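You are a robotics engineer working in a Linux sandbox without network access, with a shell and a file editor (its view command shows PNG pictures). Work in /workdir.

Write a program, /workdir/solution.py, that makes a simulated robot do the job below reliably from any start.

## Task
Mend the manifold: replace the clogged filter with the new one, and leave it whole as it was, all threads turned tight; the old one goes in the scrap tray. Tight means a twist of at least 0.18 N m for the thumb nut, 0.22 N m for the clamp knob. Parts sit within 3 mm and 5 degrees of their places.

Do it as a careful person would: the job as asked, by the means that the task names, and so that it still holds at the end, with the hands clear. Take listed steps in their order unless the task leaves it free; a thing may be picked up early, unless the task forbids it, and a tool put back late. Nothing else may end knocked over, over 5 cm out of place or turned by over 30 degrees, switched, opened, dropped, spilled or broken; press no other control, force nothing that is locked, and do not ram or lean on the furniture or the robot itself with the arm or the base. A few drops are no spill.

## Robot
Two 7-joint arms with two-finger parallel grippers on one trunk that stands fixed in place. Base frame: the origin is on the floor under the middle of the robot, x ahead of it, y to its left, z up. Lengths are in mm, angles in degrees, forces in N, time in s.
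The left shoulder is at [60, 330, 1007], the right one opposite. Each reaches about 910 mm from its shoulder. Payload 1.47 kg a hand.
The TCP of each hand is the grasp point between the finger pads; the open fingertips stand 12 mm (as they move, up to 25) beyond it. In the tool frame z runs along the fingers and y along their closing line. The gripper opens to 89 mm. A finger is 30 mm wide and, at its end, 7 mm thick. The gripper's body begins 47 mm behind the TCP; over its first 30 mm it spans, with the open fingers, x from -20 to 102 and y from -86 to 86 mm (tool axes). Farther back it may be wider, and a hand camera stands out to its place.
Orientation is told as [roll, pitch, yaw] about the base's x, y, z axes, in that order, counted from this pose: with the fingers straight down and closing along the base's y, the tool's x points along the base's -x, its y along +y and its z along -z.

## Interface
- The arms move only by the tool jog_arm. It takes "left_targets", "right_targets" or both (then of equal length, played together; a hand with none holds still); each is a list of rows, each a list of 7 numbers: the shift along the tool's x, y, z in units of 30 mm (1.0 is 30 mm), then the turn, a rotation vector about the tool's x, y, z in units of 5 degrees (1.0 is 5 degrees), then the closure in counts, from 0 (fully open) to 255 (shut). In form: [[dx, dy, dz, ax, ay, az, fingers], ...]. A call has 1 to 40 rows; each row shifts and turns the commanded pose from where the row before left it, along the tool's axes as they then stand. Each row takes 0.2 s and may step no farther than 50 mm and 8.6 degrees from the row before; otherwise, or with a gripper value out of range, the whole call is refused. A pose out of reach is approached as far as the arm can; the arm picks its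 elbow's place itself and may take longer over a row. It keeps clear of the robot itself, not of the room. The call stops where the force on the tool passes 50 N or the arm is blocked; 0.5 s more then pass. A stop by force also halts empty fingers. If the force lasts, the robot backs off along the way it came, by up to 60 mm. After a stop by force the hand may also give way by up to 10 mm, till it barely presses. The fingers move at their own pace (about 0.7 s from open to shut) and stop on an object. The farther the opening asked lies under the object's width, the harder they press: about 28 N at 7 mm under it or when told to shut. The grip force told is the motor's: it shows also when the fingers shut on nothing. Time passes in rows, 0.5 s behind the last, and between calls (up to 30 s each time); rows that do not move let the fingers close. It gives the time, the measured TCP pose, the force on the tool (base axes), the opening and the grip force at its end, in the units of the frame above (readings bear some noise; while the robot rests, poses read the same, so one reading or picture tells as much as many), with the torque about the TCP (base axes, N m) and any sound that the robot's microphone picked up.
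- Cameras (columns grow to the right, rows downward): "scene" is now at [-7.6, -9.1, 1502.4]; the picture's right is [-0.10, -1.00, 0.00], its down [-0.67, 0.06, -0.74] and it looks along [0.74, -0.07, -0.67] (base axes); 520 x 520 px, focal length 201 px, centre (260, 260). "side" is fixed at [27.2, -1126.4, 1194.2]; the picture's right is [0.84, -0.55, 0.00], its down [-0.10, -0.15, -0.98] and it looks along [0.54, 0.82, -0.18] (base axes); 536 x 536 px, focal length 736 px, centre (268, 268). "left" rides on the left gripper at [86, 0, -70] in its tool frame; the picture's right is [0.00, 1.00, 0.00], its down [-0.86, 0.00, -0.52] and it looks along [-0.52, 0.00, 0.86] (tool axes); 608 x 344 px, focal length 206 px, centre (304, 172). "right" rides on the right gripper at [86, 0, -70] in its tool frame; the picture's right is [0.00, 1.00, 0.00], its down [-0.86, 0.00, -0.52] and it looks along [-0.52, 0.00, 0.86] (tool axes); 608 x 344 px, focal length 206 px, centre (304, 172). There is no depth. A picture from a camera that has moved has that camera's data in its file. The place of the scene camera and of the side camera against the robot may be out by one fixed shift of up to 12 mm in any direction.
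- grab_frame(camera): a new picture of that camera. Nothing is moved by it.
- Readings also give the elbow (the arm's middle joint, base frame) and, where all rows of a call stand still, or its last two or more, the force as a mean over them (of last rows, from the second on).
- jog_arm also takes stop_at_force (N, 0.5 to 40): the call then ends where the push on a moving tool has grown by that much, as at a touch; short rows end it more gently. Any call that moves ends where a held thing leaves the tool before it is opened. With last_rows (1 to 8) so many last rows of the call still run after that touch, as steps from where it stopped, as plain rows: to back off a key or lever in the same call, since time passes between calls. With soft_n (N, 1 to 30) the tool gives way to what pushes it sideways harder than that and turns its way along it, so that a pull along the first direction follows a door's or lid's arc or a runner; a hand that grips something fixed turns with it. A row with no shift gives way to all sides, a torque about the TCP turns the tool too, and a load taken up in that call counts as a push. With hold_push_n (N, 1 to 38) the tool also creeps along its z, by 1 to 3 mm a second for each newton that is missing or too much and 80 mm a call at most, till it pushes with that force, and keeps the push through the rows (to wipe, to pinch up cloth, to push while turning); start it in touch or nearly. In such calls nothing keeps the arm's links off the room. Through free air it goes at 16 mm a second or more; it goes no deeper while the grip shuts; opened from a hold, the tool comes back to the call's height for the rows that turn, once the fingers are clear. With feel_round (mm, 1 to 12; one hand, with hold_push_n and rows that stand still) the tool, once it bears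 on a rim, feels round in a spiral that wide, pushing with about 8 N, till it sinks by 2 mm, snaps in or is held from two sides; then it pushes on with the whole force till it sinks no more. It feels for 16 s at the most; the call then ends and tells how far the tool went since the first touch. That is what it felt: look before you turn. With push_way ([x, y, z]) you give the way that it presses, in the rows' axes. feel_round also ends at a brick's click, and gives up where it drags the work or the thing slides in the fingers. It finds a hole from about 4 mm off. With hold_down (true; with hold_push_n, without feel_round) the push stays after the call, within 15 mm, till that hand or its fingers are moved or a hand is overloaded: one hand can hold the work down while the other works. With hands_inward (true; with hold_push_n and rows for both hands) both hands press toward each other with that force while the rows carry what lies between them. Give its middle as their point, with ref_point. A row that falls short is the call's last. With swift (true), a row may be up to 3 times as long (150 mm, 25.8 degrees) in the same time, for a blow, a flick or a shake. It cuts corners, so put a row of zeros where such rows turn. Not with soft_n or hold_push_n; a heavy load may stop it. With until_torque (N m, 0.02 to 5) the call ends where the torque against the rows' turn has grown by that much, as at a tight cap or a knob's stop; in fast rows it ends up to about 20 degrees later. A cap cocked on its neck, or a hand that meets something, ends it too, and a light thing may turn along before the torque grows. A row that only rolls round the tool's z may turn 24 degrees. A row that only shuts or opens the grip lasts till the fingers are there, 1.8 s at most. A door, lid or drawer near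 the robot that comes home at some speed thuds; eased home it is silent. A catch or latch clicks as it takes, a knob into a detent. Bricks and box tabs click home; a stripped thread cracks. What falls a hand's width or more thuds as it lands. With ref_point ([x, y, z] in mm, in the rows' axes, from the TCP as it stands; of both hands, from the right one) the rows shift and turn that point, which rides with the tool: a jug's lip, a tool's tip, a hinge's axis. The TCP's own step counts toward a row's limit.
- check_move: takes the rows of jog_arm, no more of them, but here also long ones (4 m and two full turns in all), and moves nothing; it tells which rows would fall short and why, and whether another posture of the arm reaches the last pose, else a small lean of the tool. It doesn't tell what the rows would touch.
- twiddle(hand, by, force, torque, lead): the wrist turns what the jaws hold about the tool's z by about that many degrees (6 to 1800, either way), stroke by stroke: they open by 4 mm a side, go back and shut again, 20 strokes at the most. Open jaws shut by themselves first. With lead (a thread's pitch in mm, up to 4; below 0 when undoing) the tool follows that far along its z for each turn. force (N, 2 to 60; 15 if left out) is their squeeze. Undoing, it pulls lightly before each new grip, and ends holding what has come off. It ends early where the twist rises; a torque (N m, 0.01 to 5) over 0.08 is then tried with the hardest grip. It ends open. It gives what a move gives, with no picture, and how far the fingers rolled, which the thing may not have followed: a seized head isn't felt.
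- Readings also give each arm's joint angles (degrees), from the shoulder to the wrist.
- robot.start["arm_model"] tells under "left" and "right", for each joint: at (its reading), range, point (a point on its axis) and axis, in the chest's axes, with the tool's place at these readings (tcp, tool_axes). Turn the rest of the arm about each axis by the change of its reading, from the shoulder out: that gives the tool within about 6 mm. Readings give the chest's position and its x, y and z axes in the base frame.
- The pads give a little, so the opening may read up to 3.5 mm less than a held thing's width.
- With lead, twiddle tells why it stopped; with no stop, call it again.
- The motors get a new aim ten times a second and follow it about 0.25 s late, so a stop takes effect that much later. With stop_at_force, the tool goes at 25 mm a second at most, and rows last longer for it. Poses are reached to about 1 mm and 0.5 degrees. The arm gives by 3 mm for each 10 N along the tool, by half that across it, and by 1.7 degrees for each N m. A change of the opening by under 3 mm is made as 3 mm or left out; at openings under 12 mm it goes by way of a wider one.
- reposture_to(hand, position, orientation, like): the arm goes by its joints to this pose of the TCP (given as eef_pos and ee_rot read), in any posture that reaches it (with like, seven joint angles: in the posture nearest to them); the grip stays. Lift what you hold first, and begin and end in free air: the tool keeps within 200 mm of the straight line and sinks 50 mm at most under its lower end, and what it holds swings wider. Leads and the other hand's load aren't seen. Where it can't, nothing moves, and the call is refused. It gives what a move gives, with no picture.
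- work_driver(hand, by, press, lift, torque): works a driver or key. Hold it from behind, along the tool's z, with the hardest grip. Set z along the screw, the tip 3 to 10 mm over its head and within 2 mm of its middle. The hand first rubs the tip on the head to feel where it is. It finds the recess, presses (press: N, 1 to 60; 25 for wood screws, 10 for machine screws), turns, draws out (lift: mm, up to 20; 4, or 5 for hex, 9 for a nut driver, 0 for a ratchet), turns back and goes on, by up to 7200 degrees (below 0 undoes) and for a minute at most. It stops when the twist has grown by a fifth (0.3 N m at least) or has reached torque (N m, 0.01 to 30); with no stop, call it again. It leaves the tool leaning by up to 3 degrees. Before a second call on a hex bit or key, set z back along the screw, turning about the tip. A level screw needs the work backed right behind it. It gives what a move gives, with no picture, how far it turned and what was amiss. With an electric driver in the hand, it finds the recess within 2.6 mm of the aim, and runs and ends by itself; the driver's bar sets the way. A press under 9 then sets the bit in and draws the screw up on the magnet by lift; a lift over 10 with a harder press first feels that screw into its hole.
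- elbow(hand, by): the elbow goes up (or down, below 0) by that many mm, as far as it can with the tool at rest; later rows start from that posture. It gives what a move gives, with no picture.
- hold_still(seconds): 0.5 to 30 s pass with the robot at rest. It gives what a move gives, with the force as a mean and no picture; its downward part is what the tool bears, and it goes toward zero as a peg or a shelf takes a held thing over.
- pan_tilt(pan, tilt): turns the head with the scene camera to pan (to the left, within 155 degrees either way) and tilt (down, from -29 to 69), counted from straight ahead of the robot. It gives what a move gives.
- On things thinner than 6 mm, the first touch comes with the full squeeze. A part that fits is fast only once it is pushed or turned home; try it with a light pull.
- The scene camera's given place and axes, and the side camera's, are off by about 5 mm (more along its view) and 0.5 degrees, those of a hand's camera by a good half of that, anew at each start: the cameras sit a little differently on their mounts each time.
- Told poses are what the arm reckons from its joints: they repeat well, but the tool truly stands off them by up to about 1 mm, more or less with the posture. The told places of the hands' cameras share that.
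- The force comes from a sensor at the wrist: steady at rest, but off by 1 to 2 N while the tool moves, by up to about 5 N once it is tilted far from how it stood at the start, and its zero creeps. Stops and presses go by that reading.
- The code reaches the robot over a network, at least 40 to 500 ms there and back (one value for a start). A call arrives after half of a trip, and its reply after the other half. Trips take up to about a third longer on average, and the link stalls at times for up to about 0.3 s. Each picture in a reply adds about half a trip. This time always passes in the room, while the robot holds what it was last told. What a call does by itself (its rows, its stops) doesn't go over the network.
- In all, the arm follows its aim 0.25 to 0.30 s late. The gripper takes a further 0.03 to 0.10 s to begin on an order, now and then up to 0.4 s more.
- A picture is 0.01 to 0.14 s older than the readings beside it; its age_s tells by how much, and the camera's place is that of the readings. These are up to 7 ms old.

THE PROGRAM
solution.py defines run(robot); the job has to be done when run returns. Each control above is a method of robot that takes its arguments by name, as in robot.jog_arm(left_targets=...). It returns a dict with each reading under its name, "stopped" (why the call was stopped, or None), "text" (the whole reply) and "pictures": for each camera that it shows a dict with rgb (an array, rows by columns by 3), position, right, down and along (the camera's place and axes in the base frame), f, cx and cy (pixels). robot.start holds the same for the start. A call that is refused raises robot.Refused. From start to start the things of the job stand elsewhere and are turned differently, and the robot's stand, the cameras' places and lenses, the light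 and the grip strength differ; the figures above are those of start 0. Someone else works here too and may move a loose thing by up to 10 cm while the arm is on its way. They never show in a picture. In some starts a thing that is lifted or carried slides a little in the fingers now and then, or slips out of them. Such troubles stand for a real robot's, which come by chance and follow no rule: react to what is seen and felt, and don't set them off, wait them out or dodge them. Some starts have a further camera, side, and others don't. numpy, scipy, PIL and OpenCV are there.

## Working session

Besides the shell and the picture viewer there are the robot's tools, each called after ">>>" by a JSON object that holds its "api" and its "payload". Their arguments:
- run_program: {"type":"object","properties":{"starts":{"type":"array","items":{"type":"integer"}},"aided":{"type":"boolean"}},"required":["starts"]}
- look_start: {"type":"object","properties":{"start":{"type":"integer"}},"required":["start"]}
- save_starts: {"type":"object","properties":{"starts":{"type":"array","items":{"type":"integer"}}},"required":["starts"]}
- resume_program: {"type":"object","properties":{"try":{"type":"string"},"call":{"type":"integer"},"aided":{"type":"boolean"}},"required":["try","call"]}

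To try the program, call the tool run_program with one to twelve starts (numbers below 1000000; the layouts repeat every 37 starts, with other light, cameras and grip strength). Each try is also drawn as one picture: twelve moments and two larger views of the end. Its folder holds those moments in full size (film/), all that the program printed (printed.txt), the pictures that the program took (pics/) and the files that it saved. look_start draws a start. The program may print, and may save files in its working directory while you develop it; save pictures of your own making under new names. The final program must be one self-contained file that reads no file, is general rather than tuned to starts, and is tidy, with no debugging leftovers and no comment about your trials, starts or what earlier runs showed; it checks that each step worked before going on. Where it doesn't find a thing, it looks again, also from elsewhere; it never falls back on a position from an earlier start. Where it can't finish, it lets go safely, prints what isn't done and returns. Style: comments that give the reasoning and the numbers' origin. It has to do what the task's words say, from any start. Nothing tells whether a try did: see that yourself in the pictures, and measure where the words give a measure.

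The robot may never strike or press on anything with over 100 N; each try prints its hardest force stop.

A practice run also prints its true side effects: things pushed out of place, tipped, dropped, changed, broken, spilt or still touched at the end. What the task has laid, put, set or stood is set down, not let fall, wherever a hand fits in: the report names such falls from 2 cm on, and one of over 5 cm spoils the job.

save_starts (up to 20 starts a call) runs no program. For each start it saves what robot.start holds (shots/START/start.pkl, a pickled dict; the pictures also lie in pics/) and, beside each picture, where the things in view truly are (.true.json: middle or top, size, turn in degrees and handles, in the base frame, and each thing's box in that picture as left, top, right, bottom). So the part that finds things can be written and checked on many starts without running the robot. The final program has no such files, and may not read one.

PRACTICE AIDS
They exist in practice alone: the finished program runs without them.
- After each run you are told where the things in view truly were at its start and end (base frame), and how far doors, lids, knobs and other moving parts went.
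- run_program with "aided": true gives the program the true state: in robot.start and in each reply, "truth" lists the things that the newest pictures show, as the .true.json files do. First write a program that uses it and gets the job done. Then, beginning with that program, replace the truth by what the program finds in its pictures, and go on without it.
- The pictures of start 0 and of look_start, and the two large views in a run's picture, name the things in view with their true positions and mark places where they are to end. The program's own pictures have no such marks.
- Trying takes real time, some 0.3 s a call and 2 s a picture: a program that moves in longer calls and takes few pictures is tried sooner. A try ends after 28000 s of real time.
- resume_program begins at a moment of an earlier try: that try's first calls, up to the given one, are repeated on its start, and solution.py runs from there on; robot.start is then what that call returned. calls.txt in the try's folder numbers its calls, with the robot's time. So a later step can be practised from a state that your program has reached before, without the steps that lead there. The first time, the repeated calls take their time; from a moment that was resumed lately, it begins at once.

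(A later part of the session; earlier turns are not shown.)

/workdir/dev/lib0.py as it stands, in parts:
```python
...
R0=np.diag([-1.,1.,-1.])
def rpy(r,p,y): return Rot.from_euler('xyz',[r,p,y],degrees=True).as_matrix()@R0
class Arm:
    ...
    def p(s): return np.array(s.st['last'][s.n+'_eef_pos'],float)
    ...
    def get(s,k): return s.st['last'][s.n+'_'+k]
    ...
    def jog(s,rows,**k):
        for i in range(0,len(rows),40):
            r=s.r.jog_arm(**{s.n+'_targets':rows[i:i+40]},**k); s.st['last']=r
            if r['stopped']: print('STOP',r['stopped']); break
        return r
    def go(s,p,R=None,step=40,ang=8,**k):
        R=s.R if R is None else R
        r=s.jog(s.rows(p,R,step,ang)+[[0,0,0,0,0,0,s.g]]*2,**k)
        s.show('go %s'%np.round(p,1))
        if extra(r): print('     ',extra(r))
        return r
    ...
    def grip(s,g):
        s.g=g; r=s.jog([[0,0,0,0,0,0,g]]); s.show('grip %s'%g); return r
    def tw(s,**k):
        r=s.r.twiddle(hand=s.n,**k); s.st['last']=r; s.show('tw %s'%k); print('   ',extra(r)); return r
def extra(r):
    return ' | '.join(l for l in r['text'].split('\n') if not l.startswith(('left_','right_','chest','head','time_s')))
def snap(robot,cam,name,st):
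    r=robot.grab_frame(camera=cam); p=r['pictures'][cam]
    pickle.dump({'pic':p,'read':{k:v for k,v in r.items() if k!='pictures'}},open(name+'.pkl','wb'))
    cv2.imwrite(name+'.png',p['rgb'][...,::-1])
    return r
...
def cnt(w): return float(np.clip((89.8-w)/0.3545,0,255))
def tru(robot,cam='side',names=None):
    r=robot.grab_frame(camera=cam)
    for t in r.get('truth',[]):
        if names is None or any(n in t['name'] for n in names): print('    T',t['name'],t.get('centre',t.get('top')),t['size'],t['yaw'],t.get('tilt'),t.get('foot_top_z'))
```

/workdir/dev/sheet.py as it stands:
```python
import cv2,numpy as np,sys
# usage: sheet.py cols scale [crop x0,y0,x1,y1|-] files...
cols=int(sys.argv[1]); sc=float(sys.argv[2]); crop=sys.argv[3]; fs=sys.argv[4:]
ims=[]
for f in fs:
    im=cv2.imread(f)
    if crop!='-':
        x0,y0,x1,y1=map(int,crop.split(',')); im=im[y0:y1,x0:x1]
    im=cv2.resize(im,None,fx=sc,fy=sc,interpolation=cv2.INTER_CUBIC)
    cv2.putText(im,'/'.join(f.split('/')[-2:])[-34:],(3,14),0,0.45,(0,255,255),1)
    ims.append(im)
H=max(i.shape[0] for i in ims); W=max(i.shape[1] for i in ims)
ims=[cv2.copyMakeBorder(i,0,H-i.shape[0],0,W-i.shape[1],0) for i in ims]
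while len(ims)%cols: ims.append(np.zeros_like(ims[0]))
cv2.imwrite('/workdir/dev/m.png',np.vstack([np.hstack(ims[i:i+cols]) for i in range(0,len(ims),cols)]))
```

View /workdir/dev/m.png

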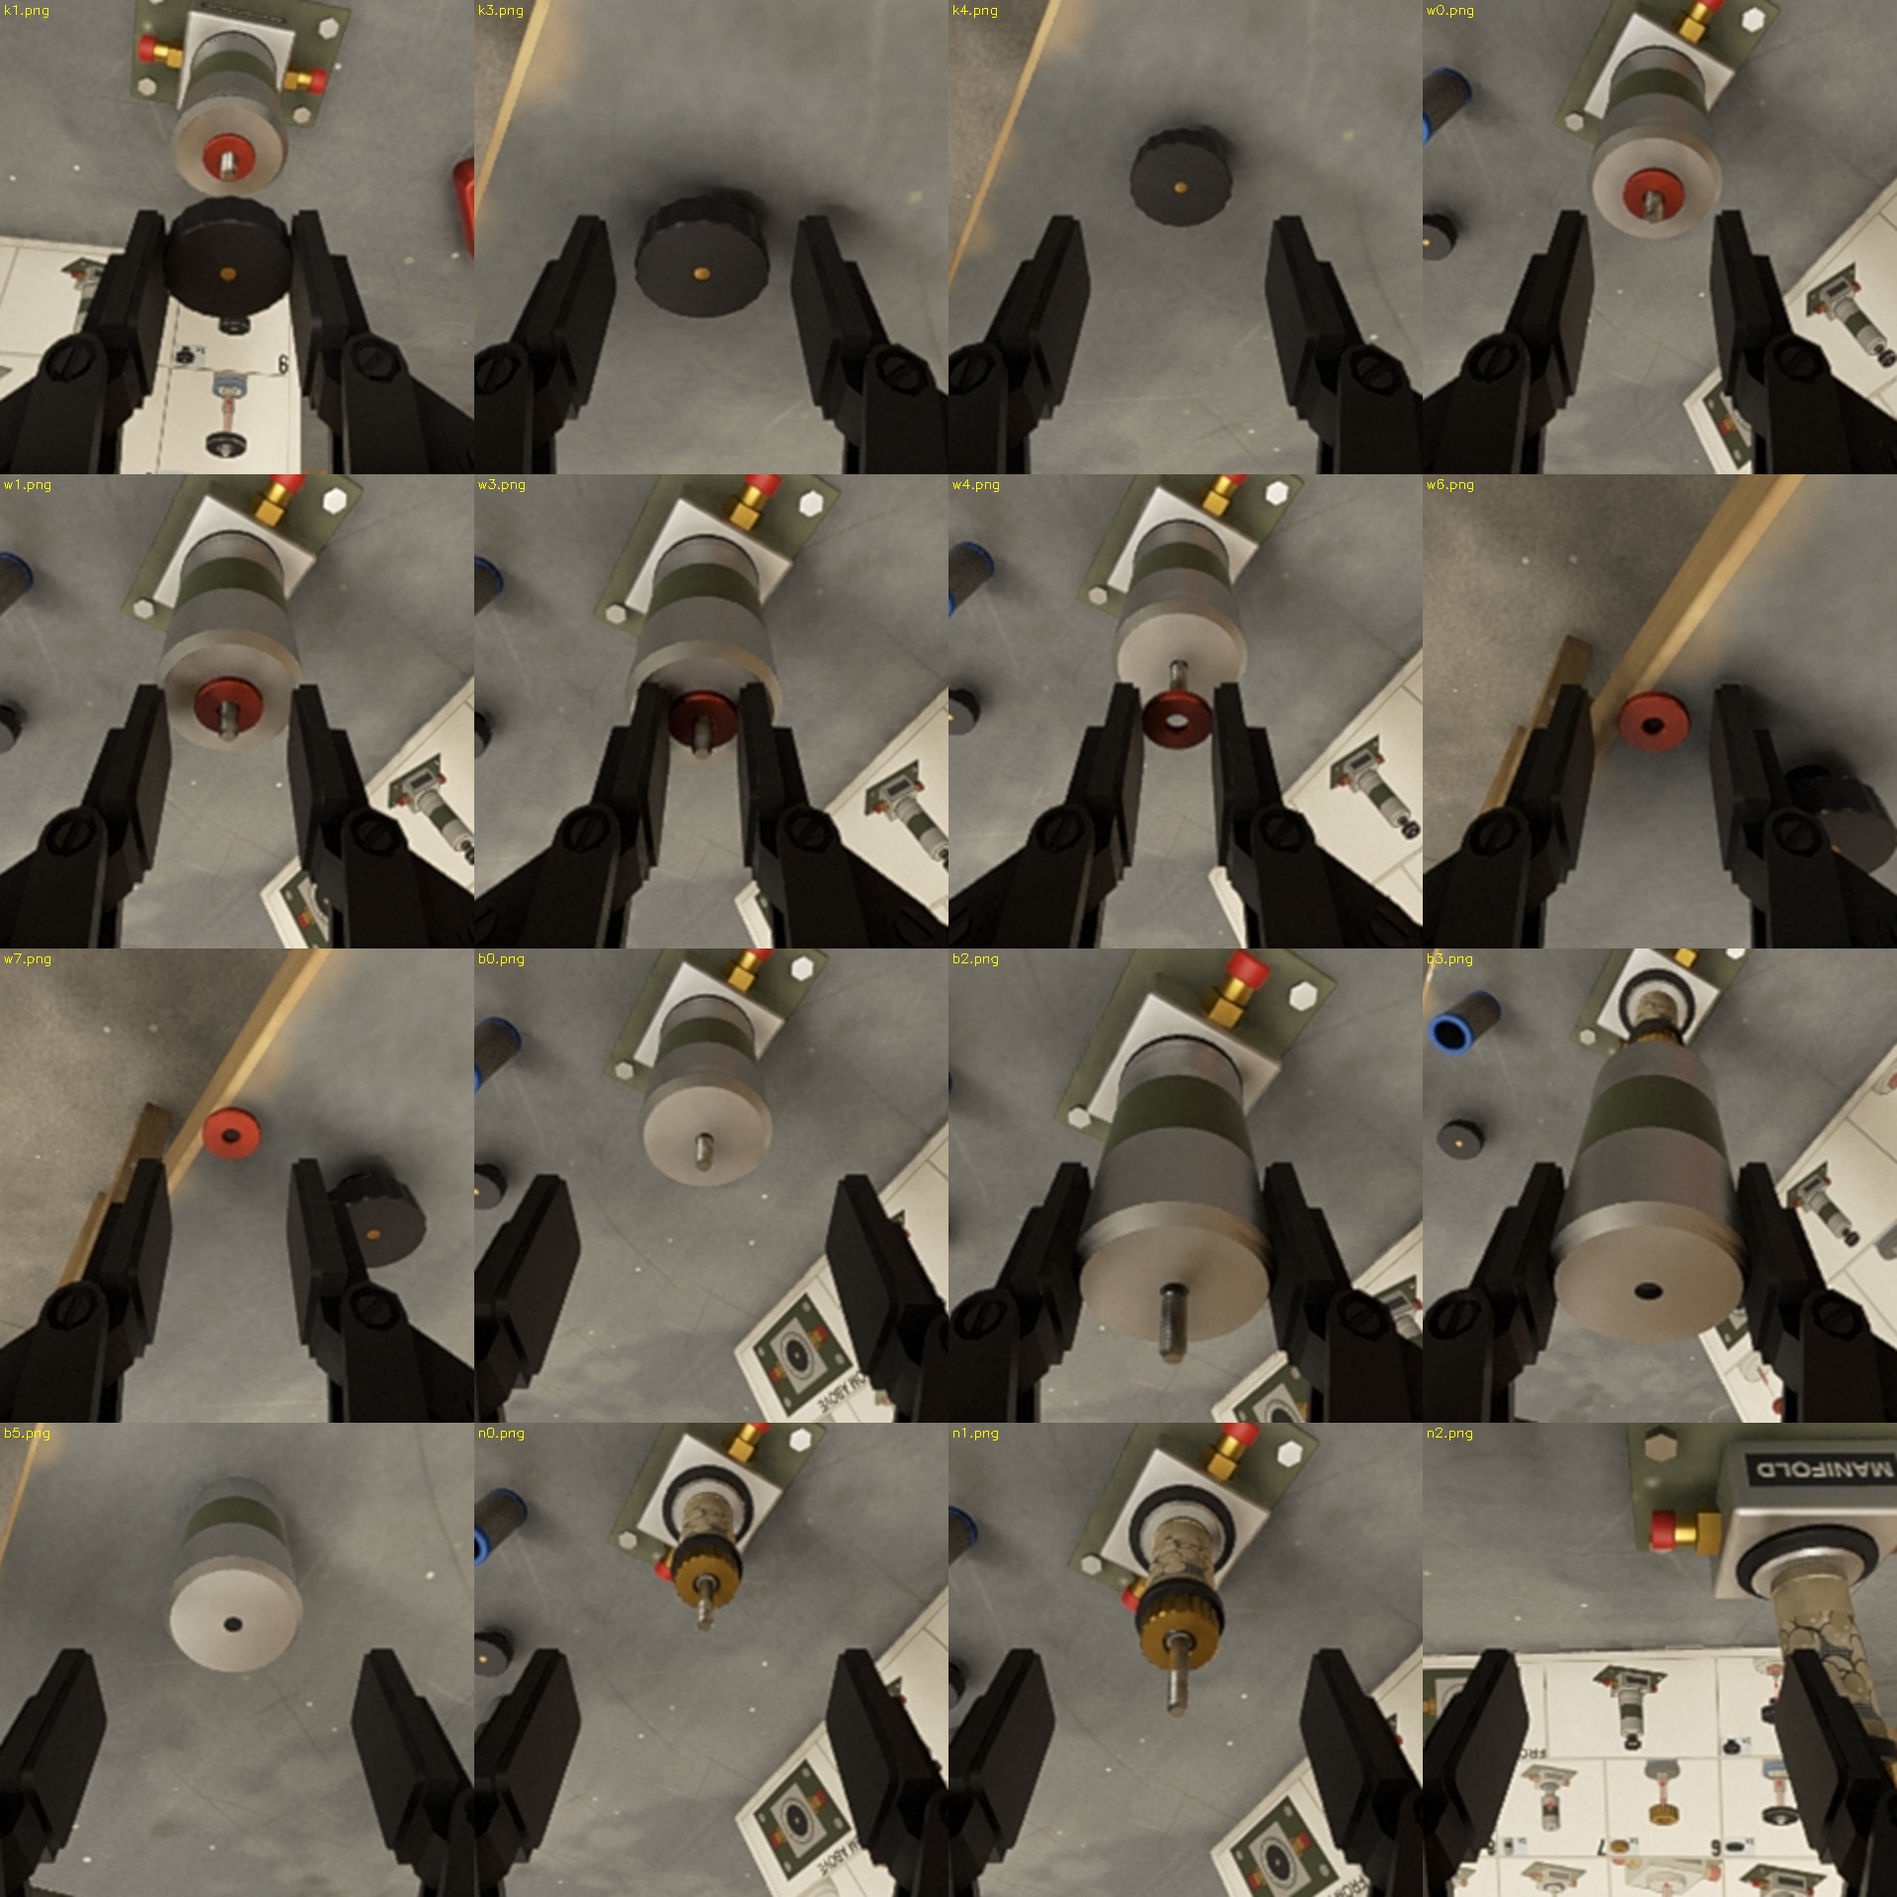

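```bash
cd /workdir; sed -i "s/startswith(('left_','right_','chest','head','time_s'))/startswith(('left','right','chest','head','time_s'))/; s/print('STOP',r\['stopped'\]); break/break/" dev/lib0.py; cat > dev/e1.py <<'E'
def run(robot):
    st={'last':robot.hold_still(seconds=0.5)}
    R=Arm(robot,'right',st); L=Arm(robot,'left',st)
    R.g=cnt(44)
    R.go([690,-100,900],rpy(0,0,-60));R.go([690,-100,881],rpy(0,0,-60),step=5,stop_at_force=5); snap(robot,'right','n0',st)
    for i in range(8):
        r=R.tw(by=-720,lead=-1.0,force=30,**({'torque':1.0} if i==0 else {}))
        snap(robot,'right','n%d'%(i+1),st); tru(robot,names=['nut'])
        if R.get('opening')<30: break
    R.g=cnt(19)
    R.go([690,-100,R.p[2]],Rot.from_euler('z',R.get('ee_rot')[2],degrees=True).as_matrix()@R0)
    R.go([690,-100,930],step=3,stop_at_force=8); snap(robot,'right','nn1',st); tru(robot,names=['nut'])
    R.go([690,-220,930],rpy(0,0,-60)); R.go([700,-230,780]); R.go([700,-230,755],step=2,stop_at_force=3); tru(robot,names=['nut'])
    R.grip(cnt(44)); R.go([700,-230,800]); snap(robot,'right','nn2',st)
    R.go([700,-230,930]); R.go([690,-100,930],rpy(0,0,-60)); snap(robot,'right','d0',st)
    R.g=cnt(48)
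    R.go([690,-100,900]); snap(robot,'right','d1',st)
    R.go([690,-100,873.5],step=4,stop_at_force=4); snap(robot,'right','d2',st)
    R.grip(cnt(25)); snap(robot,'right','d3',st); tru(robot,names=['disc'])
    R.go([690,-100,935],step=3,stop_at_force=8); snap(robot,'right','d4',st); tru(robot)
    R.go([700,-300,935]); R.go([700,-300,780]);  R.go([700,-300,755],step=2,stop_at_force=3); tru(robot,names=['disc'])
    R.grip(cnt(48)); R.go([700,-300,800]); snap(robot,'right','d5',st)
    R.go([700,-300,930]); R.go([690,-100,930],rpy(0,0,-60)); snap(robot,'right','f0',st)
    R.go([690,-100,900]); snap(robot,'right','f1',st)
    R.go([690,-100,853],step=4,stop_at_force=4); snap(robot,'right','f2',st)
    R.grip(cnt(21)); tru(robot,names=['clog'])
    R.go([690,-100,890],step=3,stop_at_force=15); snap(robot,'right','f3',st); tru(robot)
    R.go([690,-100,970],step=5,stop_at_force=15); snap(robot,'right','f4',st); tru(robot)
    R.go([690,-160,970]); snap(robot,'right','f5',st); tru(robot,'right')
E
cat dev/lib0.py dev/e1.py > solution.py; tail -2 runs/006_start0/calls.txt
```

```text
90 305.6 s jog_arm
91 307.1 s jog_arm
```

>>> {"api": "resume_program", "payload": {"try": "runs/006_start0", "call": 91, "aided": true}}

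```text
start 0: the program ran to its end; ended at 605 s after 65 calls; force stops 0; side effects: mf old is still touched; picture: runs/007_start0/film.png
truly, at the start (base frame, mm): bowl seal middle [690.0, -100.0, 782.0], turned -90.0 degrees; new filter middle [576.0, -181.0, 770.0], turned -146.0 degrees; filter bowl middle [690.0, -100.0, 831.0], turned -90.0 degrees; fiber washer middle [690.0, -100.0, 880.0], turned -90.0 degrees; clamp knob middle [690.0, -100.0, 894.0], turned -90.0 degrees; scrap top [745.0, 180.0, 744.0], turned -55.0 degrees
truly, at the end (base frame, mm): bowl seal middle [690.0, -100.0, 782.0], turned -90.0 degrees; filter core middle [690.0, -100.0, 818.0], turned -90.0 degrees; new filter middle [576.0, -181.0, 770.0], turned -146.0 degrees; end disc middle [700.0, -299.0, 743.0], turned -89.0 degrees; filter bowl middle [640.0, -380.0, 787.0], turned -90.0 degrees; fiber washer middle [540.0, -301.0, 742.0], turned -90.0 degrees; thumb nut middle [700.0, -230.0, 745.0], turned -73.0 degrees; clamp knob middle [600.0, -300.0, 752.0], turned 88.0 degrees; clogged filter middle [690.0, -160.0, 934.0], turned -90.0 degrees; scrap top [745.0, 180.0, 744.0], turned -55.0 degrees; leaflet middle [988.0, -203.0, 873.0], turned -86.0 degrees; scrap tray middle [745.0, 180.0, 755.0], turned -55.0 degrees
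0.0, 744.0] [144.0, 104.0] -55.0 None None
    T leaflet [988.0, -203.0, 873.0] [420.0, 193.0, 265.0] -86.0 0 [740.0, 1005.0]
    T scrap tray [745.0, 180.0, 755.0] [150.0, 110.0, 30.0] -55.0 0 [740.0, 770.0]
[602.3] right go [ 690 -100  970] -> [689.7, -99.8, 969.5] [0.2, 0.3, -60.1] F [0.0, -0.4, 0.4] M [0.06, 0.0, 0.02] op 28.3 27.0 J [9.8, 46.7, 21.1, 50.6, -15.0, 84.7, -93.8]
    T bowl seal [690.0, -100.0, 782.0] [54.0, 54.0, 4.0] -90.0 0 [780.0, 784.0]
    T filter core [690.0, -100.0, 818.0] [20.0, 20.0, 60.0] -90.0 0 [788.0, 848.0]
    T new filter [576.0, -181.0, 770.0] [28.0, 28.0, 60.0] -146.0 0 [740.0, 800.0]
    T end disc [700.0, -299.0, 743.0] [32.0, 32.0, 6.0] -89.0 0 [740.0, 746.0]
    T filter bowl [640.0, -380.0, 787.0] [51.0, 51.0, 94.0] -90.0 0 [740.0, 834.0]
    T fiber washer [540.0, -301.0, 742.0] [22.0, 22.0, 4.0] -90.0 0 [740.0, 744.0]
    T thumb nut [700.0, -230.0, 745.0] [26.0, 26.0, 11.0] -73.0 0 [740.0, 751.0]
    T clamp knob [600.0, -300.0, 752.0] [38.0, 38.0, 25.0] 88.0 0 [740.0, 765.0]
    T clogged filter [689.0, -100.0, 934.0] [28.0, 28.0, 60.0] -90.0 0 [904.0, 964.0]
    T scrap [745.0, 180.0, 744.0] [144.0, 104.0] -55.0 None None
    T leaflet [988.0, -203.0, 873.0] [420.0, 193.0, 265.0] -86.0 0 [740.0, 1005.0]
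    T scrap tray [745.0, 180.0, 755.0] [150.0, 110.0, 30.0] -55.0 0 [740.0, 770.0]
[604.2] right go [ 690 -160  970] -> [690.1, -160.1, 969.5] [0.2, 0.1, -60.2] F [0.0, -0.5, 0.4] M [0.08, 0.0, 0.01] op 28.3 27.6 J [2.7, 40.5, 21.3, 61.2, -13.7, 80.4, -98.3]
    T bowl seal [690.0, -100.0, 782.0] [54.0, 54.0, 4.0] -90.0 0 [780.0, 784.0]
    T filter core [690.0, -100.0, 818.0] [20.0, 20.0, 60.0] -90.0 0 [788.0, 848.0]
    T new filter [576.0, -181.0, 770.0] [28.0, 28.0, 60.0] -146.0 0 [740.0, 800.0]
    T end disc [700.0, -299.0, 743.0] [32.0, 32.0, 6.0] -89.0 0 [740.0, 746.0]
    T filter bowl [640.0, -380.0, 787.0] [51.0, 51.0, 94.0] -90.0 0 [740.0, 834.0]
    T fiber washer [540.0, -301.0, 742.0] [22.0, 22.0, 4.0] -90.0 0 [740.0, 744.0]
    T thumb nut [700.0, -230.0, 745.0] [26.0, 26.0, 11.0] -73.0 0 [740.0, 751.0]
    T clamp knob [600.0, -300.0, 752.0] [38.0, 38.0, 25.0] 88.0 0 [740.0, 765.0]
    T clogged filter [690.0, -160.0, 934.0] [28.0, 28.0, 60.0] -90.0 0 [904.0, 964.0]
    T scrap [745.0, 180.0, 744.0] [144.0, 104.0] -55.0 None None
    T leaflet [988.0, -203.0, 873.0] [420.0, 193.0, 265.0] -86.0 0 [740.0, 1005.0]
    T scrap tray [745.0, 180.0, 755.0] [150.0, 110.0, 30.0] -55.0 0 [740.0, 770.0]
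```

```bash
cd /workdir; cut -c1-200 runs/007_start0/printed.txt | grep -v -E "scrap|leaflet|new filter|seal|knob|washer|bowl" | sed 's/ J .*//'
```

```text
[309.7] right go [ 690 -100  900] -> [690.4, -99.5, 900.4] [0.0, -0.1, -60.0] F [0.1, -0.1, 0.4] M [0.02, 0.01, 0.01] op 43.9 0.0
[311.6] right go [ 690 -100  881] -> [690.2, -99.9, 880.4] [0.0, -0.1, -60.0] F [-0.1, 0.5, 0.2] M [-0.06, -0.02, 0.02] op 43.9 0.0
[374.0] right tw {'by': -720, 'lead': -1.0, 'force': 30, 'torque': 1.0} -> [689.8, -99.1, 884.3] [-0.6, -0.2, -59.7] F [0.2, -0.3, 0.6] M [0.05, 0.01, 0.02] op 38.7 0.0
    fingers rolled: -720.0 | strokes: 5
    T thumb nut [690.0, -100.0, 861.0] [26.0, 26.0, 11.0] -90.0 0 [856.0, 867.0]
[436.1] right tw {'by': -720, 'lead': -1.0, 'force': 30} -> [690.0, -99.5, 887.3] [-0.1, -0.5, -59.2] F [0.2, -0.4, 0.0] M [0.06, 0.02, 0.02] op 38.7 0.0
    fingers rolled: -720.0 | strokes: 5
    T thumb nut [690.0, -100.0, 863.0] [26.0, 26.0, 11.0] -90.0 0 [858.0, 869.0]
[498.3] right tw {'by': -720, 'lead': -1.0, 'force': 30} -> [689.7, -99.6, 890.6] [0.7, -1.1, -59.5] F [0.1, 0.0, 0.6] M [0.03, 0.01, 0.02] op 38.7 0.0
    fingers rolled: -720.0 | strokes: 5
    T thumb nut [690.0, -100.0, 865.0] [26.0, 26.0, 11.0] -91.0 0 [860.0, 871.0]
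[542.4] right tw {'by': -720, 'lead': -1.0, 'force': 30} -> [689.6, -99.0, 897.5] [-0.4, -1.2, 9.9] F [-0.1, -0.4, -0.1] M [0.07, -0.02, 0.01] op 25.2 27.8
    fingers rolled: -490.0 | strokes: 5 | stopped: it has come off its thread and is still held
    T thumb nut [690.0, -100.0, 870.0] [26.0, 26.0, 11.0] -3.0 3 [864.0, 877.0]
[544.1] right go [ 690.  -100.   897.5] -> [690.0, -100.0, 897.2] [-0.1, 0.0, 9.9] F [0.1, -0.1, 0.1] M [0.03, 0.01, 0.01] op 25.2 16.9
[547.4] right go [ 690 -100  930] -> [690.2, -100.1, 930.6] [-0.1, 0.0, 9.9] F [0.2, -0.2, 0.0] M [0.06, 0.03, 0.01] op 25.2 17.5
    T thumb nut [689.0, -101.0, 904.0] [26.0, 26.0, 11.0] -3.0 1 [898.0, 909.0]
[550.7] right go [ 690 -220  930] -> [689.9, -219.7, 929.7] [-0.1, 0.0, -60.0] F [-0.2, -0.1, 0.2] M [0.04, -0.03, 0.01] op 25.2 17.3
[552.6] right go [ 700 -230  780] -> [699.7, -230.1, 779.9] [-0.1, 0.0, -60.0] F [-0.1, -0.1, 0.1] M [0.03, -0.02, 0.01] op 25.2 17.1
[554.5] right go [ 700 -230  755] -> [700.2, -229.9, 772.5] [-0.1, 0.0, -59.9] F [0.2, -0.2, 0.8] M [0.04, -0.02, 0.0] op 25.2 17.0
      stopped in row 6 (right hand): the force on the tool changed by as much as was asked; the commanded pose now lies on the row's line, as far along as the tool got
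    T thumb nut [700.0, -230.0, 746.0] [26.0, 26.0, 11.0] -73.0 0 [740.0, 751.0]
[555.8] right grip 129.19605077574047 -> [700.2, -229.9, 772.5] [-0.1, 0.0, -59.9] F [0.0, -0.2, 0.7] M [0.03, 0.0, 0.0] op 43.6 0.1
[557.1] right go [ 700 -230  800] -> [700.0, -230.0, 800.2] [-0.1, 0.0, -59.9] F [-0.3, 0.1, 0.4] M [0.01, -0.05, 0.0] op 43.6 0.1
[559.2] right go [ 700 -230  930] -> [699.6, -230.1, 929.4] [-0.1, 0.0, -59.9] F [-0.2, -0.3, 0.3] M [0.07, -0.03, 0.01] op 43.6 0.1
[561.1] right go [ 690 -100  930] -> [690.7, -100.5, 930.6] [-0.1, 0.0, -60.0] F [-0.3, -0.1, 0.7] M [0.03, -0.04, 0.0] op 43.6 0.1
[562.6] right go [ 690 -100  900] -> [689.9, -99.5, 900.3] [-0.1, 0.0, -60.0] F [-0.1, -0.3, 0.5] M [0.05, -0.01, 0.0] op 47.6 0.1
[565.3] right go [ 690.  -100.   873.5] -> [689.8, -100.1, 873.7] [-0.1, 0.0, -60.0] F [-0.2, -0.2, 0.6] M [0.04, -0.03, 0.01] op 47.6 0.1
[566.6] right grip 182.7926657263752 -> [689.8, -100.1, 873.8] [-0.1, 0.0, -60.0] F [-0.3, -0.2, 0.4] M [0.05, -0.04, 0.01] op 32.0 21.7
    T end disc [690.0, -100.0, 851.0] [32.0, 32.0, 6.0] -89.0 0 [848.0, 854.0]
[572.3] right go [ 690 -100  935] -> [690.0, -100.6, 934.1] [-0.1, 0.0, -60.0] F [0.0, 0.0, 0.2] M [0.02, -0.01, 0.0] op 32.0 21.5
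    T filter core [690.0, -100.0, 818.0] [20.0, 20.0, 60.0] -90.0 0 [788.0, 848.0]
    T end disc [690.0, -101.0, 912.0] [32.0, 32.0, 6.0] -89.0 0 [909.0, 915.0]
    T thumb nut [700.0, -230.0, 745.0] [26.0, 26.0, 11.0] -73.0 0 [740.0, 751.0]
    T clogged filter [690.0, -100.0, 818.0] [28.0, 28.0, 60.0] -90.0 0 [788.0, 848.0]
[574.9] right go [ 700 -300  935] -> [699.7, -300.3, 934.3] [-0.1, 0.0, -59.9] F [-0.1, 0.0, 0.7] M [0.01, -0.02, 0.0] op 32.0 22.0
[576.8] right go [ 700 -300  780] -> [700.7, -299.1, 779.9] [-0.1, 0.0, -59.9] F [-0.1, -0.1, 0.8] M [0.03, -0.02, 0.02] op 32.0 22.0
[579.5] right go [ 700 -300  755] -> [700.1, -299.1, 765.5] [-0.1, 0.0, -59.9] F [0.2, -0.1, 0.8] M [0.02, -0.01, 0.01] op 32.0 21.6
      stopped in row 10 (right hand): the force on the tool changed by as much as was asked; the commanded pose now lies on the row's line, as far along as the tool got
    T end disc [700.0, -299.0, 743.0] [32.0, 32.0, 6.0] -89.0 0 [740.0, 746.0]
[580.7] right grip 117.91255289139633 -> [700.0, -299.1, 765.5] [-0.1, 0.0, -59.9] F [-0.1, -0.4, 0.6] M [0.07, -0.01, 0.0] op 48.0 0.0
[582.0] right go [ 700 -300  800] -> [699.9, -300.4, 799.8] [-0.1, 0.0, -59.9] F [-0.2, -0.3, 0.7] M [0.06, -0.03, 0.02] op 48.0 0.1
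[584.1] right go [ 700 -300  930] -> [699.3, -300.1, 930.9] [-0.1, 0.0, -59.9] F [-0.4, -0.5, 0.8] M [0.08, -0.07, 0.01] op 48.0 0.0
[586.4] right go [ 690 -100  930] -> [691.0, -100.8, 930.6] [0.2, 0.3, -60.2] F [-0.7, -0.6, 0.8] M [0.11, -0.11, 0.0] op 48.0 0.0
[587.9] right go [ 690 -100  900] -> [689.9, -99.9, 899.9] [0.1, 0.3, -60.1] F [-0.1, 0.0, 0.9] M [0.01, -0.02, 0.01] op 48.0 0.1
[591.6] right go [ 690 -100  853] -> [689.9, -99.4, 852.9] [0.1, 0.3, -60.1] F [-0.1, -0.4, 0.7] M [0.08, -0.02, 0.02] op 48.0 0.0
[593.5] right grip 194.07616361071933 -> [690.0, -99.3, 853.2] [0.2, 0.3, -60.1] F [-0.3, -0.4, 0.8] M [0.09, -0.05, 0.01] op 28.3 27.6
    T clogged filter [690.0, -100.0, 818.0] [28.0, 28.0, 60.0] -90.0 0 [788.0, 848.0]
[597.4] right go [ 690 -100  890] -> [690.3, -100.1, 889.5] [0.2, 0.3, -60.1] F [-0.1, -0.2, 0.3] M [0.03, -0.02, 0.01] op 28.3 27.1
    T filter core [690.0, -100.0, 818.0] [20.0, 20.0, 60.0] -90.0 0 [788.0, 848.0]
    T end disc [700.0, -299.0, 743.0] [32.0, 32.0, 6.0] -89.0 0 [740.0, 746.0]
    T thumb nut [700.0, -230.0, 745.0] [26.0, 26.0, 11.0] -73.0 0 [740.0, 751.0]
    T clogged filter [690.0, -100.0, 854.0] [28.0, 28.0, 60.0] -90.0 0 [824.0, 884.0]
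[602.3] right go [ 690 -100  970] -> [689.7, -99.8, 969.5] [0.2, 0.3, -60.1] F [0.0, -0.4, 0.4] M [0.06, 0.0, 0.02] op 28.3 27.0
    T filter core [690.0, -100.0, 818.0] [20.0, 20.0, 60.0] -90.0 0 [788.0, 848.0]
    T end disc [700.0, -299.0, 743.0] [32.0, 32.0, 6.0] -89.0 0 [740.0, 746.0]
    T thumb nut [700.0, -230.0, 745.0] [26.0, 26.0, 11.0] -73.0 0 [740.0, 751.0]
    T clogged filter [689.0, -100.0, 934.0] [28.0, 28.0, 60.0] -90.0 0 [904.0, 964.0]
[604.2] right go [ 690 -160  970] -> [690.1, -160.1, 969.5] [0.2, 0.1, -60.2] F [0.0, -0.5, 0.4] M [0.08, 0.0, 0.01] op 28.3 27.6
    T filter core [690.0, -100.0, 818.0] [20.0, 20.0, 60.0] -90.0 0 [788.0, 848.0]
    T end disc [700.0, -299.0, 743.0] [32.0, 32.0, 6.0] -89.0 0 [740.0, 746.0]
    T thumb nut [700.0, -230.0, 745.0] [26.0, 26.0, 11.0] -73.0 0 [740.0, 751.0]
    T clogged filter [690.0, -160.0, 934.0] [28.0, 28.0, 60.0] -90.0 0 [904.0, 964.0]
```

```bash
cd /workdir/runs/007_start0; python3 ../../dev/sheet.py 4 2 184,90,424,330 n0.png n4.png nn1.png nn2.png d0.png d1.png d3.png d4.png d5.png f0.png f1.png f2.png f3.png f4.png f5.png; ls pics | tail -8
```

```text
170_right.json
170_right.png
171_side.json
171_side.png
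174_right.json
174_right.png
175_right.json
175_right.png
```

View /workdir/dev/m.png

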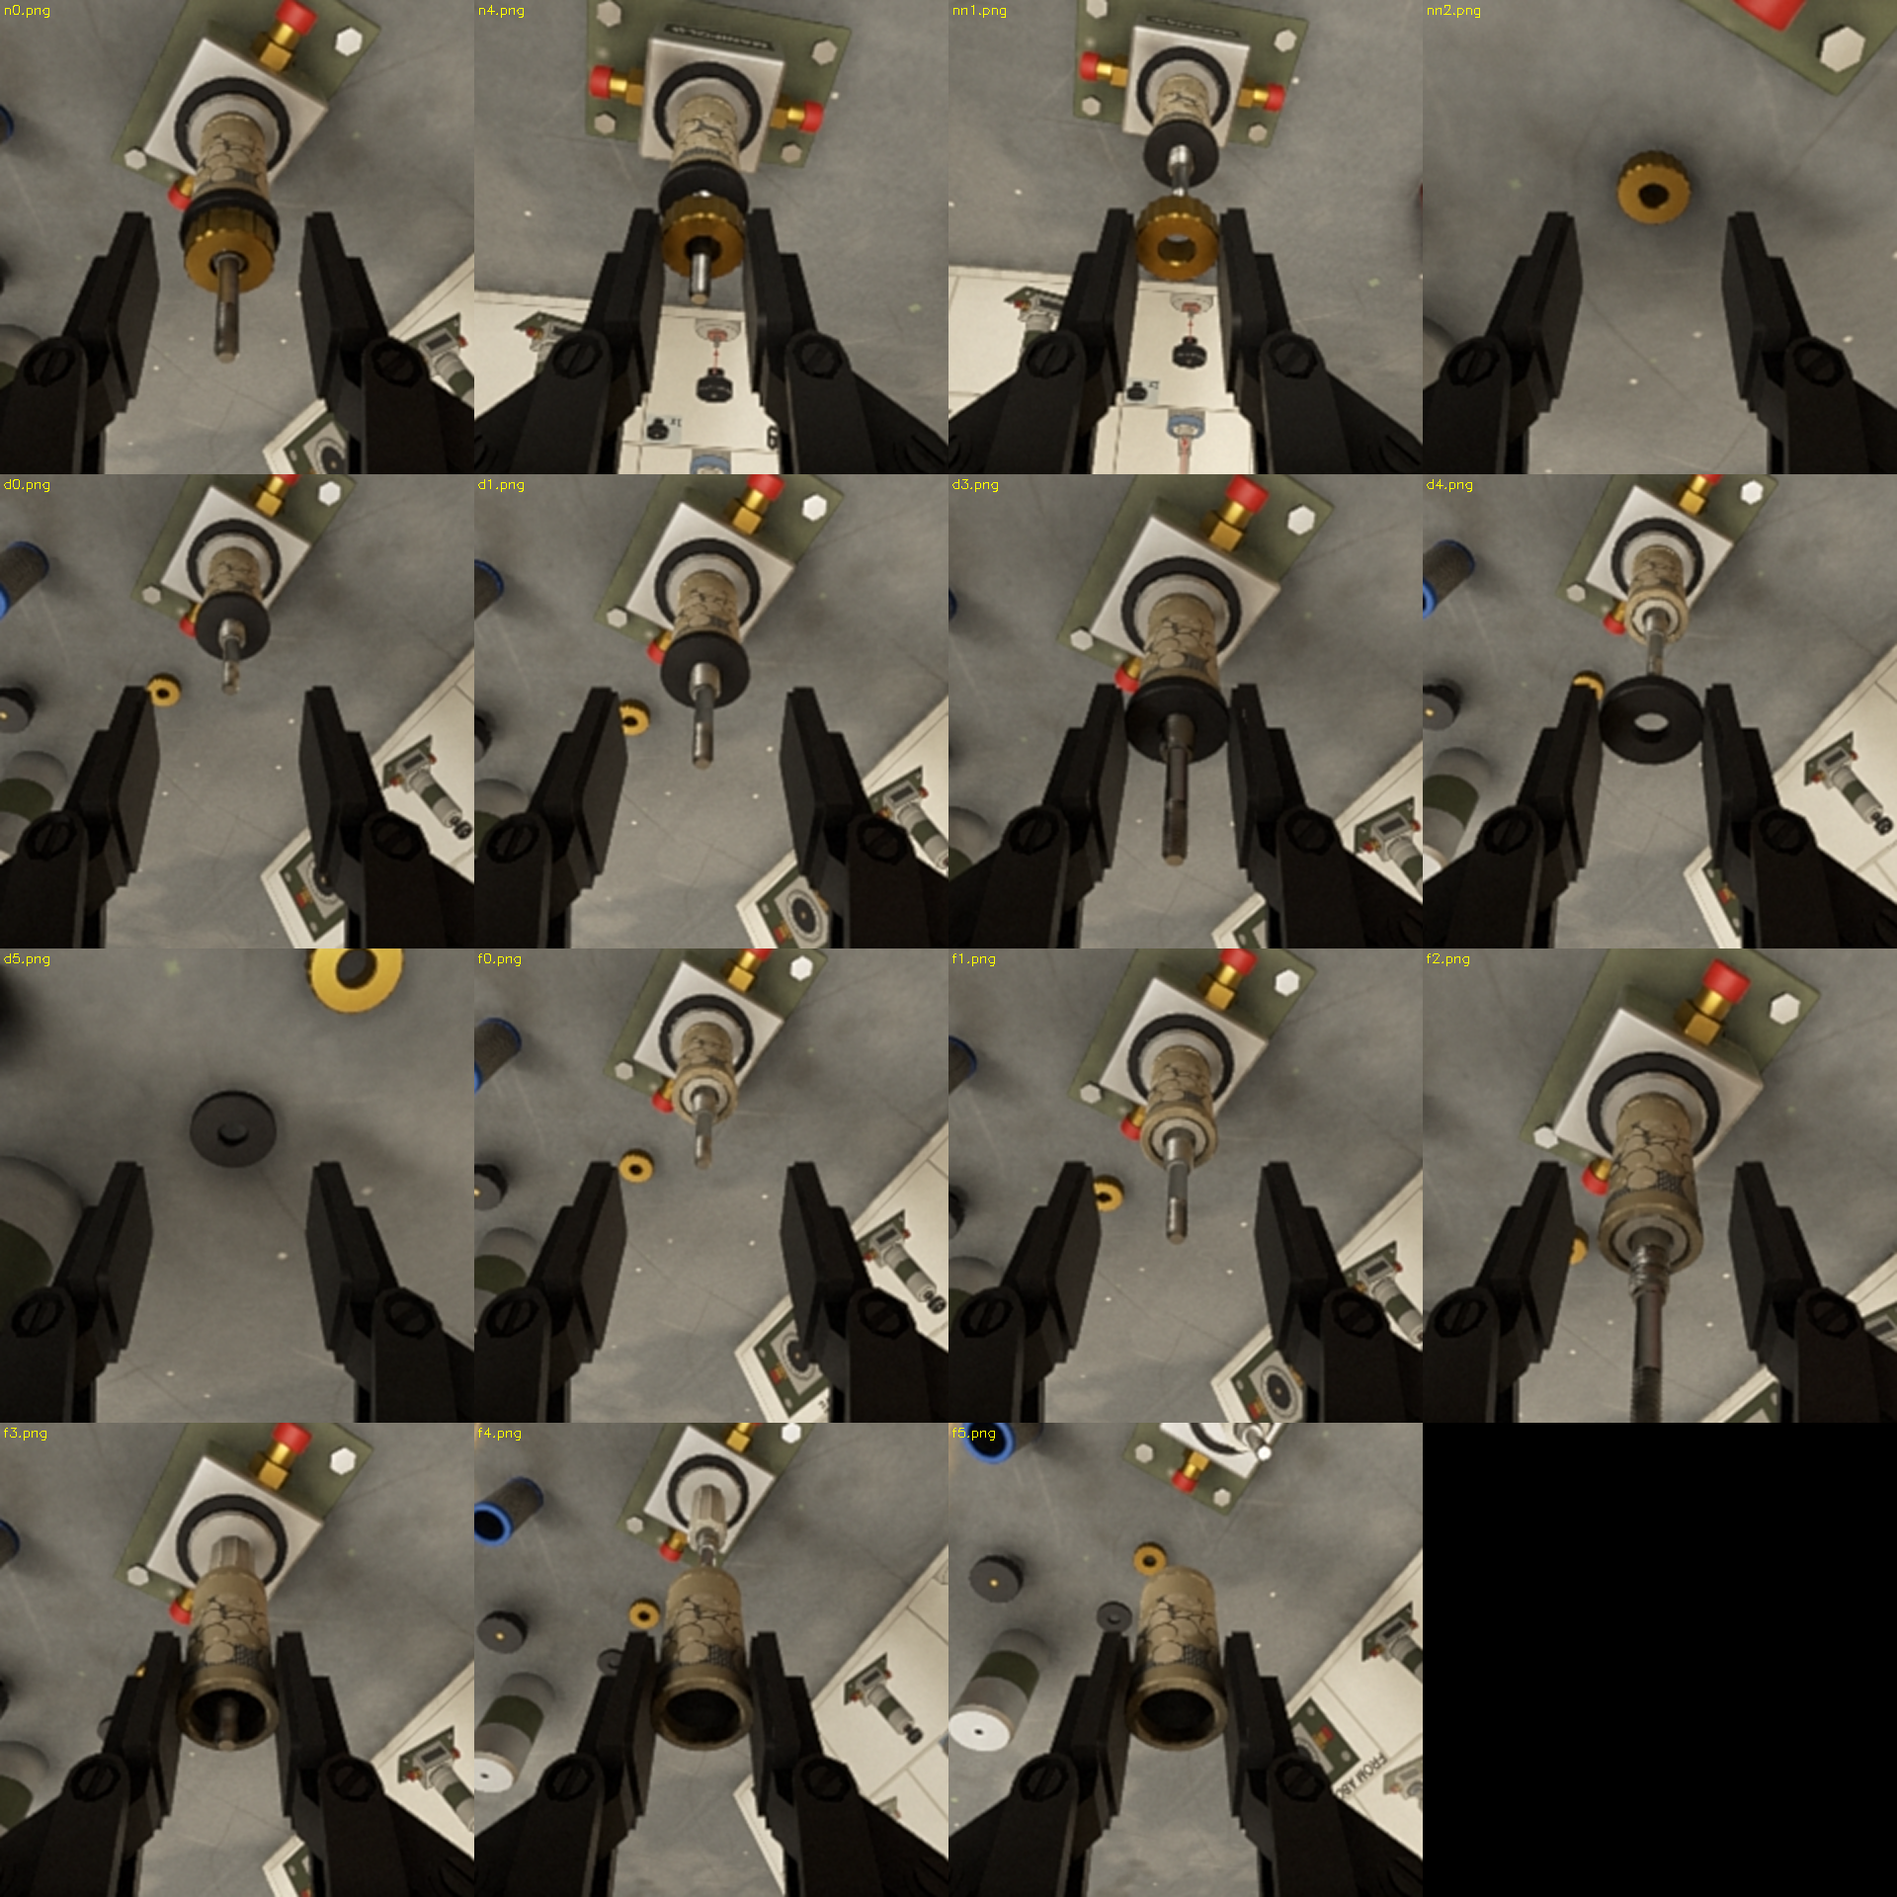

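```bash
cd /workdir; cat > dev/e1.py <<'E'
def run(robot):
    st={'last':robot.hold_still(seconds=0.5)}
    R=Arm(robot,'right',st); L=Arm(robot,'left',st)
    Y=rpy(0,0,-60)
    def fine(p,Rm=Y):
        for i in range(3):
            R.go(p,Rm)
            if np.linalg.norm(R.p-p)<0.3: break
    R.g=cnt(21)
    R.go([560,-420,970],Y); R.go([560,-420,815]); R.go([560,-420,795],step=3,stop_at_force=3); R.grip(cnt(48)); R.go([560,-420,950])
    R.go([690,-100,950],Y); snap(robot,'right','p0',st); R.go([690,-100,900],Y); snap(robot,'right','p1',st)
    R.go([690,-150,900],Y); snap(robot,'right','p2',st)
    R.go([576,-181,900],Y); R.go([576,-181,840],Y); snap(robot,'right','f0',st); fine([576,-181,805]); R.grip(cnt(21)); snap(robot,'right','f1',st)
    R.go([576,-181,975]); R.go([690,-100,975],Y); fine([690,-100,965]); snap(robot,'right','f2',st)
    R.go([690,-100,845],Y,step=5,stop_at_force=4); tru(robot,names=['new']); snap(robot,'right','f3',st)
    R.grip(cnt(48)); R.go([690,-100,935]); snap(robot,'right','f4',st)
    R.go([700,-299,935],Y); R.go([700,-299,790],Y); fine([700,-299,766]); R.grip(cnt(25)); R.go([700,-299,935]); R.go([690,-100,935],Y); fine([690,-100,925])
    R.go([690,-100,868],Y,step=5,stop_at_force=4); tru(robot,names=['disc']); snap(robot,'right','d0',st)
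    R.grip(cnt(44)); R.go([690,-100,935]); snap(robot,'right','d1',st)
    R.go([700,-230,935],Y); R.go([700,-230,790],Y); fine([700,-230,767]); R.grip(cnt(19)); R.go([700,-230,935]); R.go([690,-100,935],Y); fine([690,-100,928])
    R.go([690,-100,880],Y,step=3,stop_at_force=4); tru(robot,names=['nut']); snap(robot,'right','n0',st)
    r=R.tw(by=360,lead=1.0,force=15,torque=0.25); tru(robot,names=['nut']); snap(robot,'right','n1',st)
E
cat dev/lib0.py dev/e1.py > solution.py; tail -2 runs/007_start0/calls.txt
```

```text
155 604.4 s grab_frame
156 604.6 s grab_frame
```

>>> {"api": "resume_program", "payload": {"try": "runs/007_start0", "call": 156, "aided": true}}

```text
start 0: the program ran to its end; ended at 713 s after 66 calls; force stops 0; side effects: none; picture: runs/008_start0/film.png
truly, at the start (base frame, mm): bowl seal middle [690.0, -100.0, 782.0], turned -90.0 degrees; new filter middle [576.0, -181.0, 770.0], turned -146.0 degrees; filter bowl middle [690.0, -100.0, 831.0], turned -90.0 degrees; fiber washer middle [690.0, -100.0, 880.0], turned -90.0 degrees; clamp knob middle [690.0, -100.0, 894.0], turned -90.0 degrees; scrap top [745.0, 180.0, 744.0], turned -55.0 degrees
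truly, at the end (base frame, mm): bowl seal middle [690.0, -100.0, 782.0], turned -90.0 degrees; new filter middle [690.0, -100.0, 818.0], turned -145.0 degrees; end disc middle [690.0, -100.0, 851.0], turned -90.0 degrees; filter bowl middle [640.0, -380.0, 787.0], turned -90.0 degrees; fiber washer middle [540.0, -301.0, 742.0], turned -90.0 degrees; thumb nut middle [690.0, -100.0, 864.0], turned -74.0 degrees; clamp knob middle [600.0, -300.0, 752.0], turned 88.0 degrees; clogged filter middle [560.0, -421.0, 770.0], turned -90.0 degrees; scrap top [745.0, 180.0, 744.0], turned -55.0 degrees; leaflet middle [988.0, -203.0, 873.0], turned -86.0 degrees; scrap tray middle [745.0, 180.0, 755.0], turned -55.0 degrees
 [0.0, -0.2, -59.8] F [0.1, -0.8, 0.9] M [0.14, 0.01, 0.01] op 43.9 0.1 J [-4.9, 48.1, 19.5, 78.8, -17.6, 56.0, -101.7]
[676.9] right go [ 700 -230  767] -> [699.9, -230.8, 767.1] [-0.2, 0.0, -60.3] F [0.0, -0.5, 1.1] M [0.08, -0.01, 0.02] op 43.9 0.1 J [-4.6, 50.3, 18.9, 78.7, -18.0, 54.2, -101.2]
[678.2] right go [ 700 -230  767] -> [700.1, -229.7, 767.3] [0.5, 0.2, -59.7] F [0.0, -0.7, 0.8] M [0.11, -0.01, 0.02] op 43.9 0.1 J [-5.0, 49.8, 19.2, 79.7, -18.0, 53.0, -101.7]
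[679.5] right go [ 700 -230  767] -> [700.2, -230.6, 767.0] [-0.3, 0.1, -60.3] F [-0.2, -0.6, 1.1] M [0.1, -0.03, 0.0] op 43.9 0.1 J [-4.6, 50.4, 18.9, 78.5, -18.0, 54.3, -101.2]
[680.8] right grip 199.7179125528914 -> [700.2, -230.6, 767.1] [-0.3, 0.1, -60.2] F [-0.1, -0.5, 1.0] M [0.09, -0.02, 0.01] op 25.2 18.9 J [-4.6, 50.4, 18.9, 78.5, -18.0, 54.3, -101.2]
[682.8] right go [ 700 -230  935] -> [699.4, -229.2, 935.1] [-0.3, 0.1, -60.2] F [0.0, -0.6, 0.6] M [0.1, 0.0, 0.01] op 25.2 19.7 J [-4.7, 39.8, 21.7, 68.1, -14.2, 74.9, -103.6]
[684.7] right go [ 690 -100  935] -> [689.9, -99.5, 934.6] [0.1, -0.3, -59.8] F [-0.2, -0.6, 0.5] M [0.1, -0.03, 0.01] op 25.2 19.5 J [8.4, 46.3, 22.1, 57.5, -16.4, 78.8, -93.0]
[686.0] right go [ 690 -100  928] -> [690.0, -100.3, 927.6] [-0.3, 0.0, -60.3] F [-0.2, -0.6, 0.7] M [0.08, -0.03, 0.01] op 25.2 19.2 J [8.3, 46.9, 22.0, 57.4, -16.2, 78.6, -92.6]
[687.3] right go [ 690 -100  928] -> [690.0, -100.0, 928.5] [0.4, 0.1, -59.8] F [-0.1, -1.0, 0.7] M [0.15, -0.01, 0.01] op 25.2 19.6 J [7.8, 46.0, 22.3, 59.2, -16.1, 77.2, -93.0]
[688.6] right go [ 690 -100  928] -> [690.2, -100.0, 927.7] [-0.3, 0.0, -59.8] F [-0.2, -0.7, 0.7] M [0.11, -0.04, 0.01] op 25.2 19.4 J [8.3, 47.0, 22.1, 57.4, -16.3, 78.7, -93.1]
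[692.5] right go [ 690 -100  880] -> [690.4, -100.4, 886.8] [0.1, -0.3, -60.2] F [0.1, -0.7, 1.4] M [0.09, -0.04, 0.01] op 25.2 19.3 J [7.5, 47.3, 21.6, 63.7, -16.9, 71.7, -91.8]
      stopped in row 16 (right hand): the force on the tool changed by as much as was asked; the commanded pose now lies on the row's line, as far along as the tool got
    T thumb nut [690.0, -100.0, 865.0] [26.0, 26.0, 11.0] -74.0 0 [860.0, 871.0]
[712.5] right tw {'by': 360, 'lead': 1.0, 'force': 15, 'torque': 0.25} -> [689.9, -99.6, 885.7] [0.0, -0.1, 120.0] F [-0.3, -0.8, 1.1] M [0.14, -0.05, 0.02] op 38.4 0.0 J [25.2, 45.9, -8.7, 63.9, 6.7, 70.6, 76.9]
    fingers rolled: 360.0 | strokes: 3
    T thumb nut [690.0, -100.0, 864.0] [26.0, 26.0, 11.0] -74.0 0 [859.0, 870.0]
```

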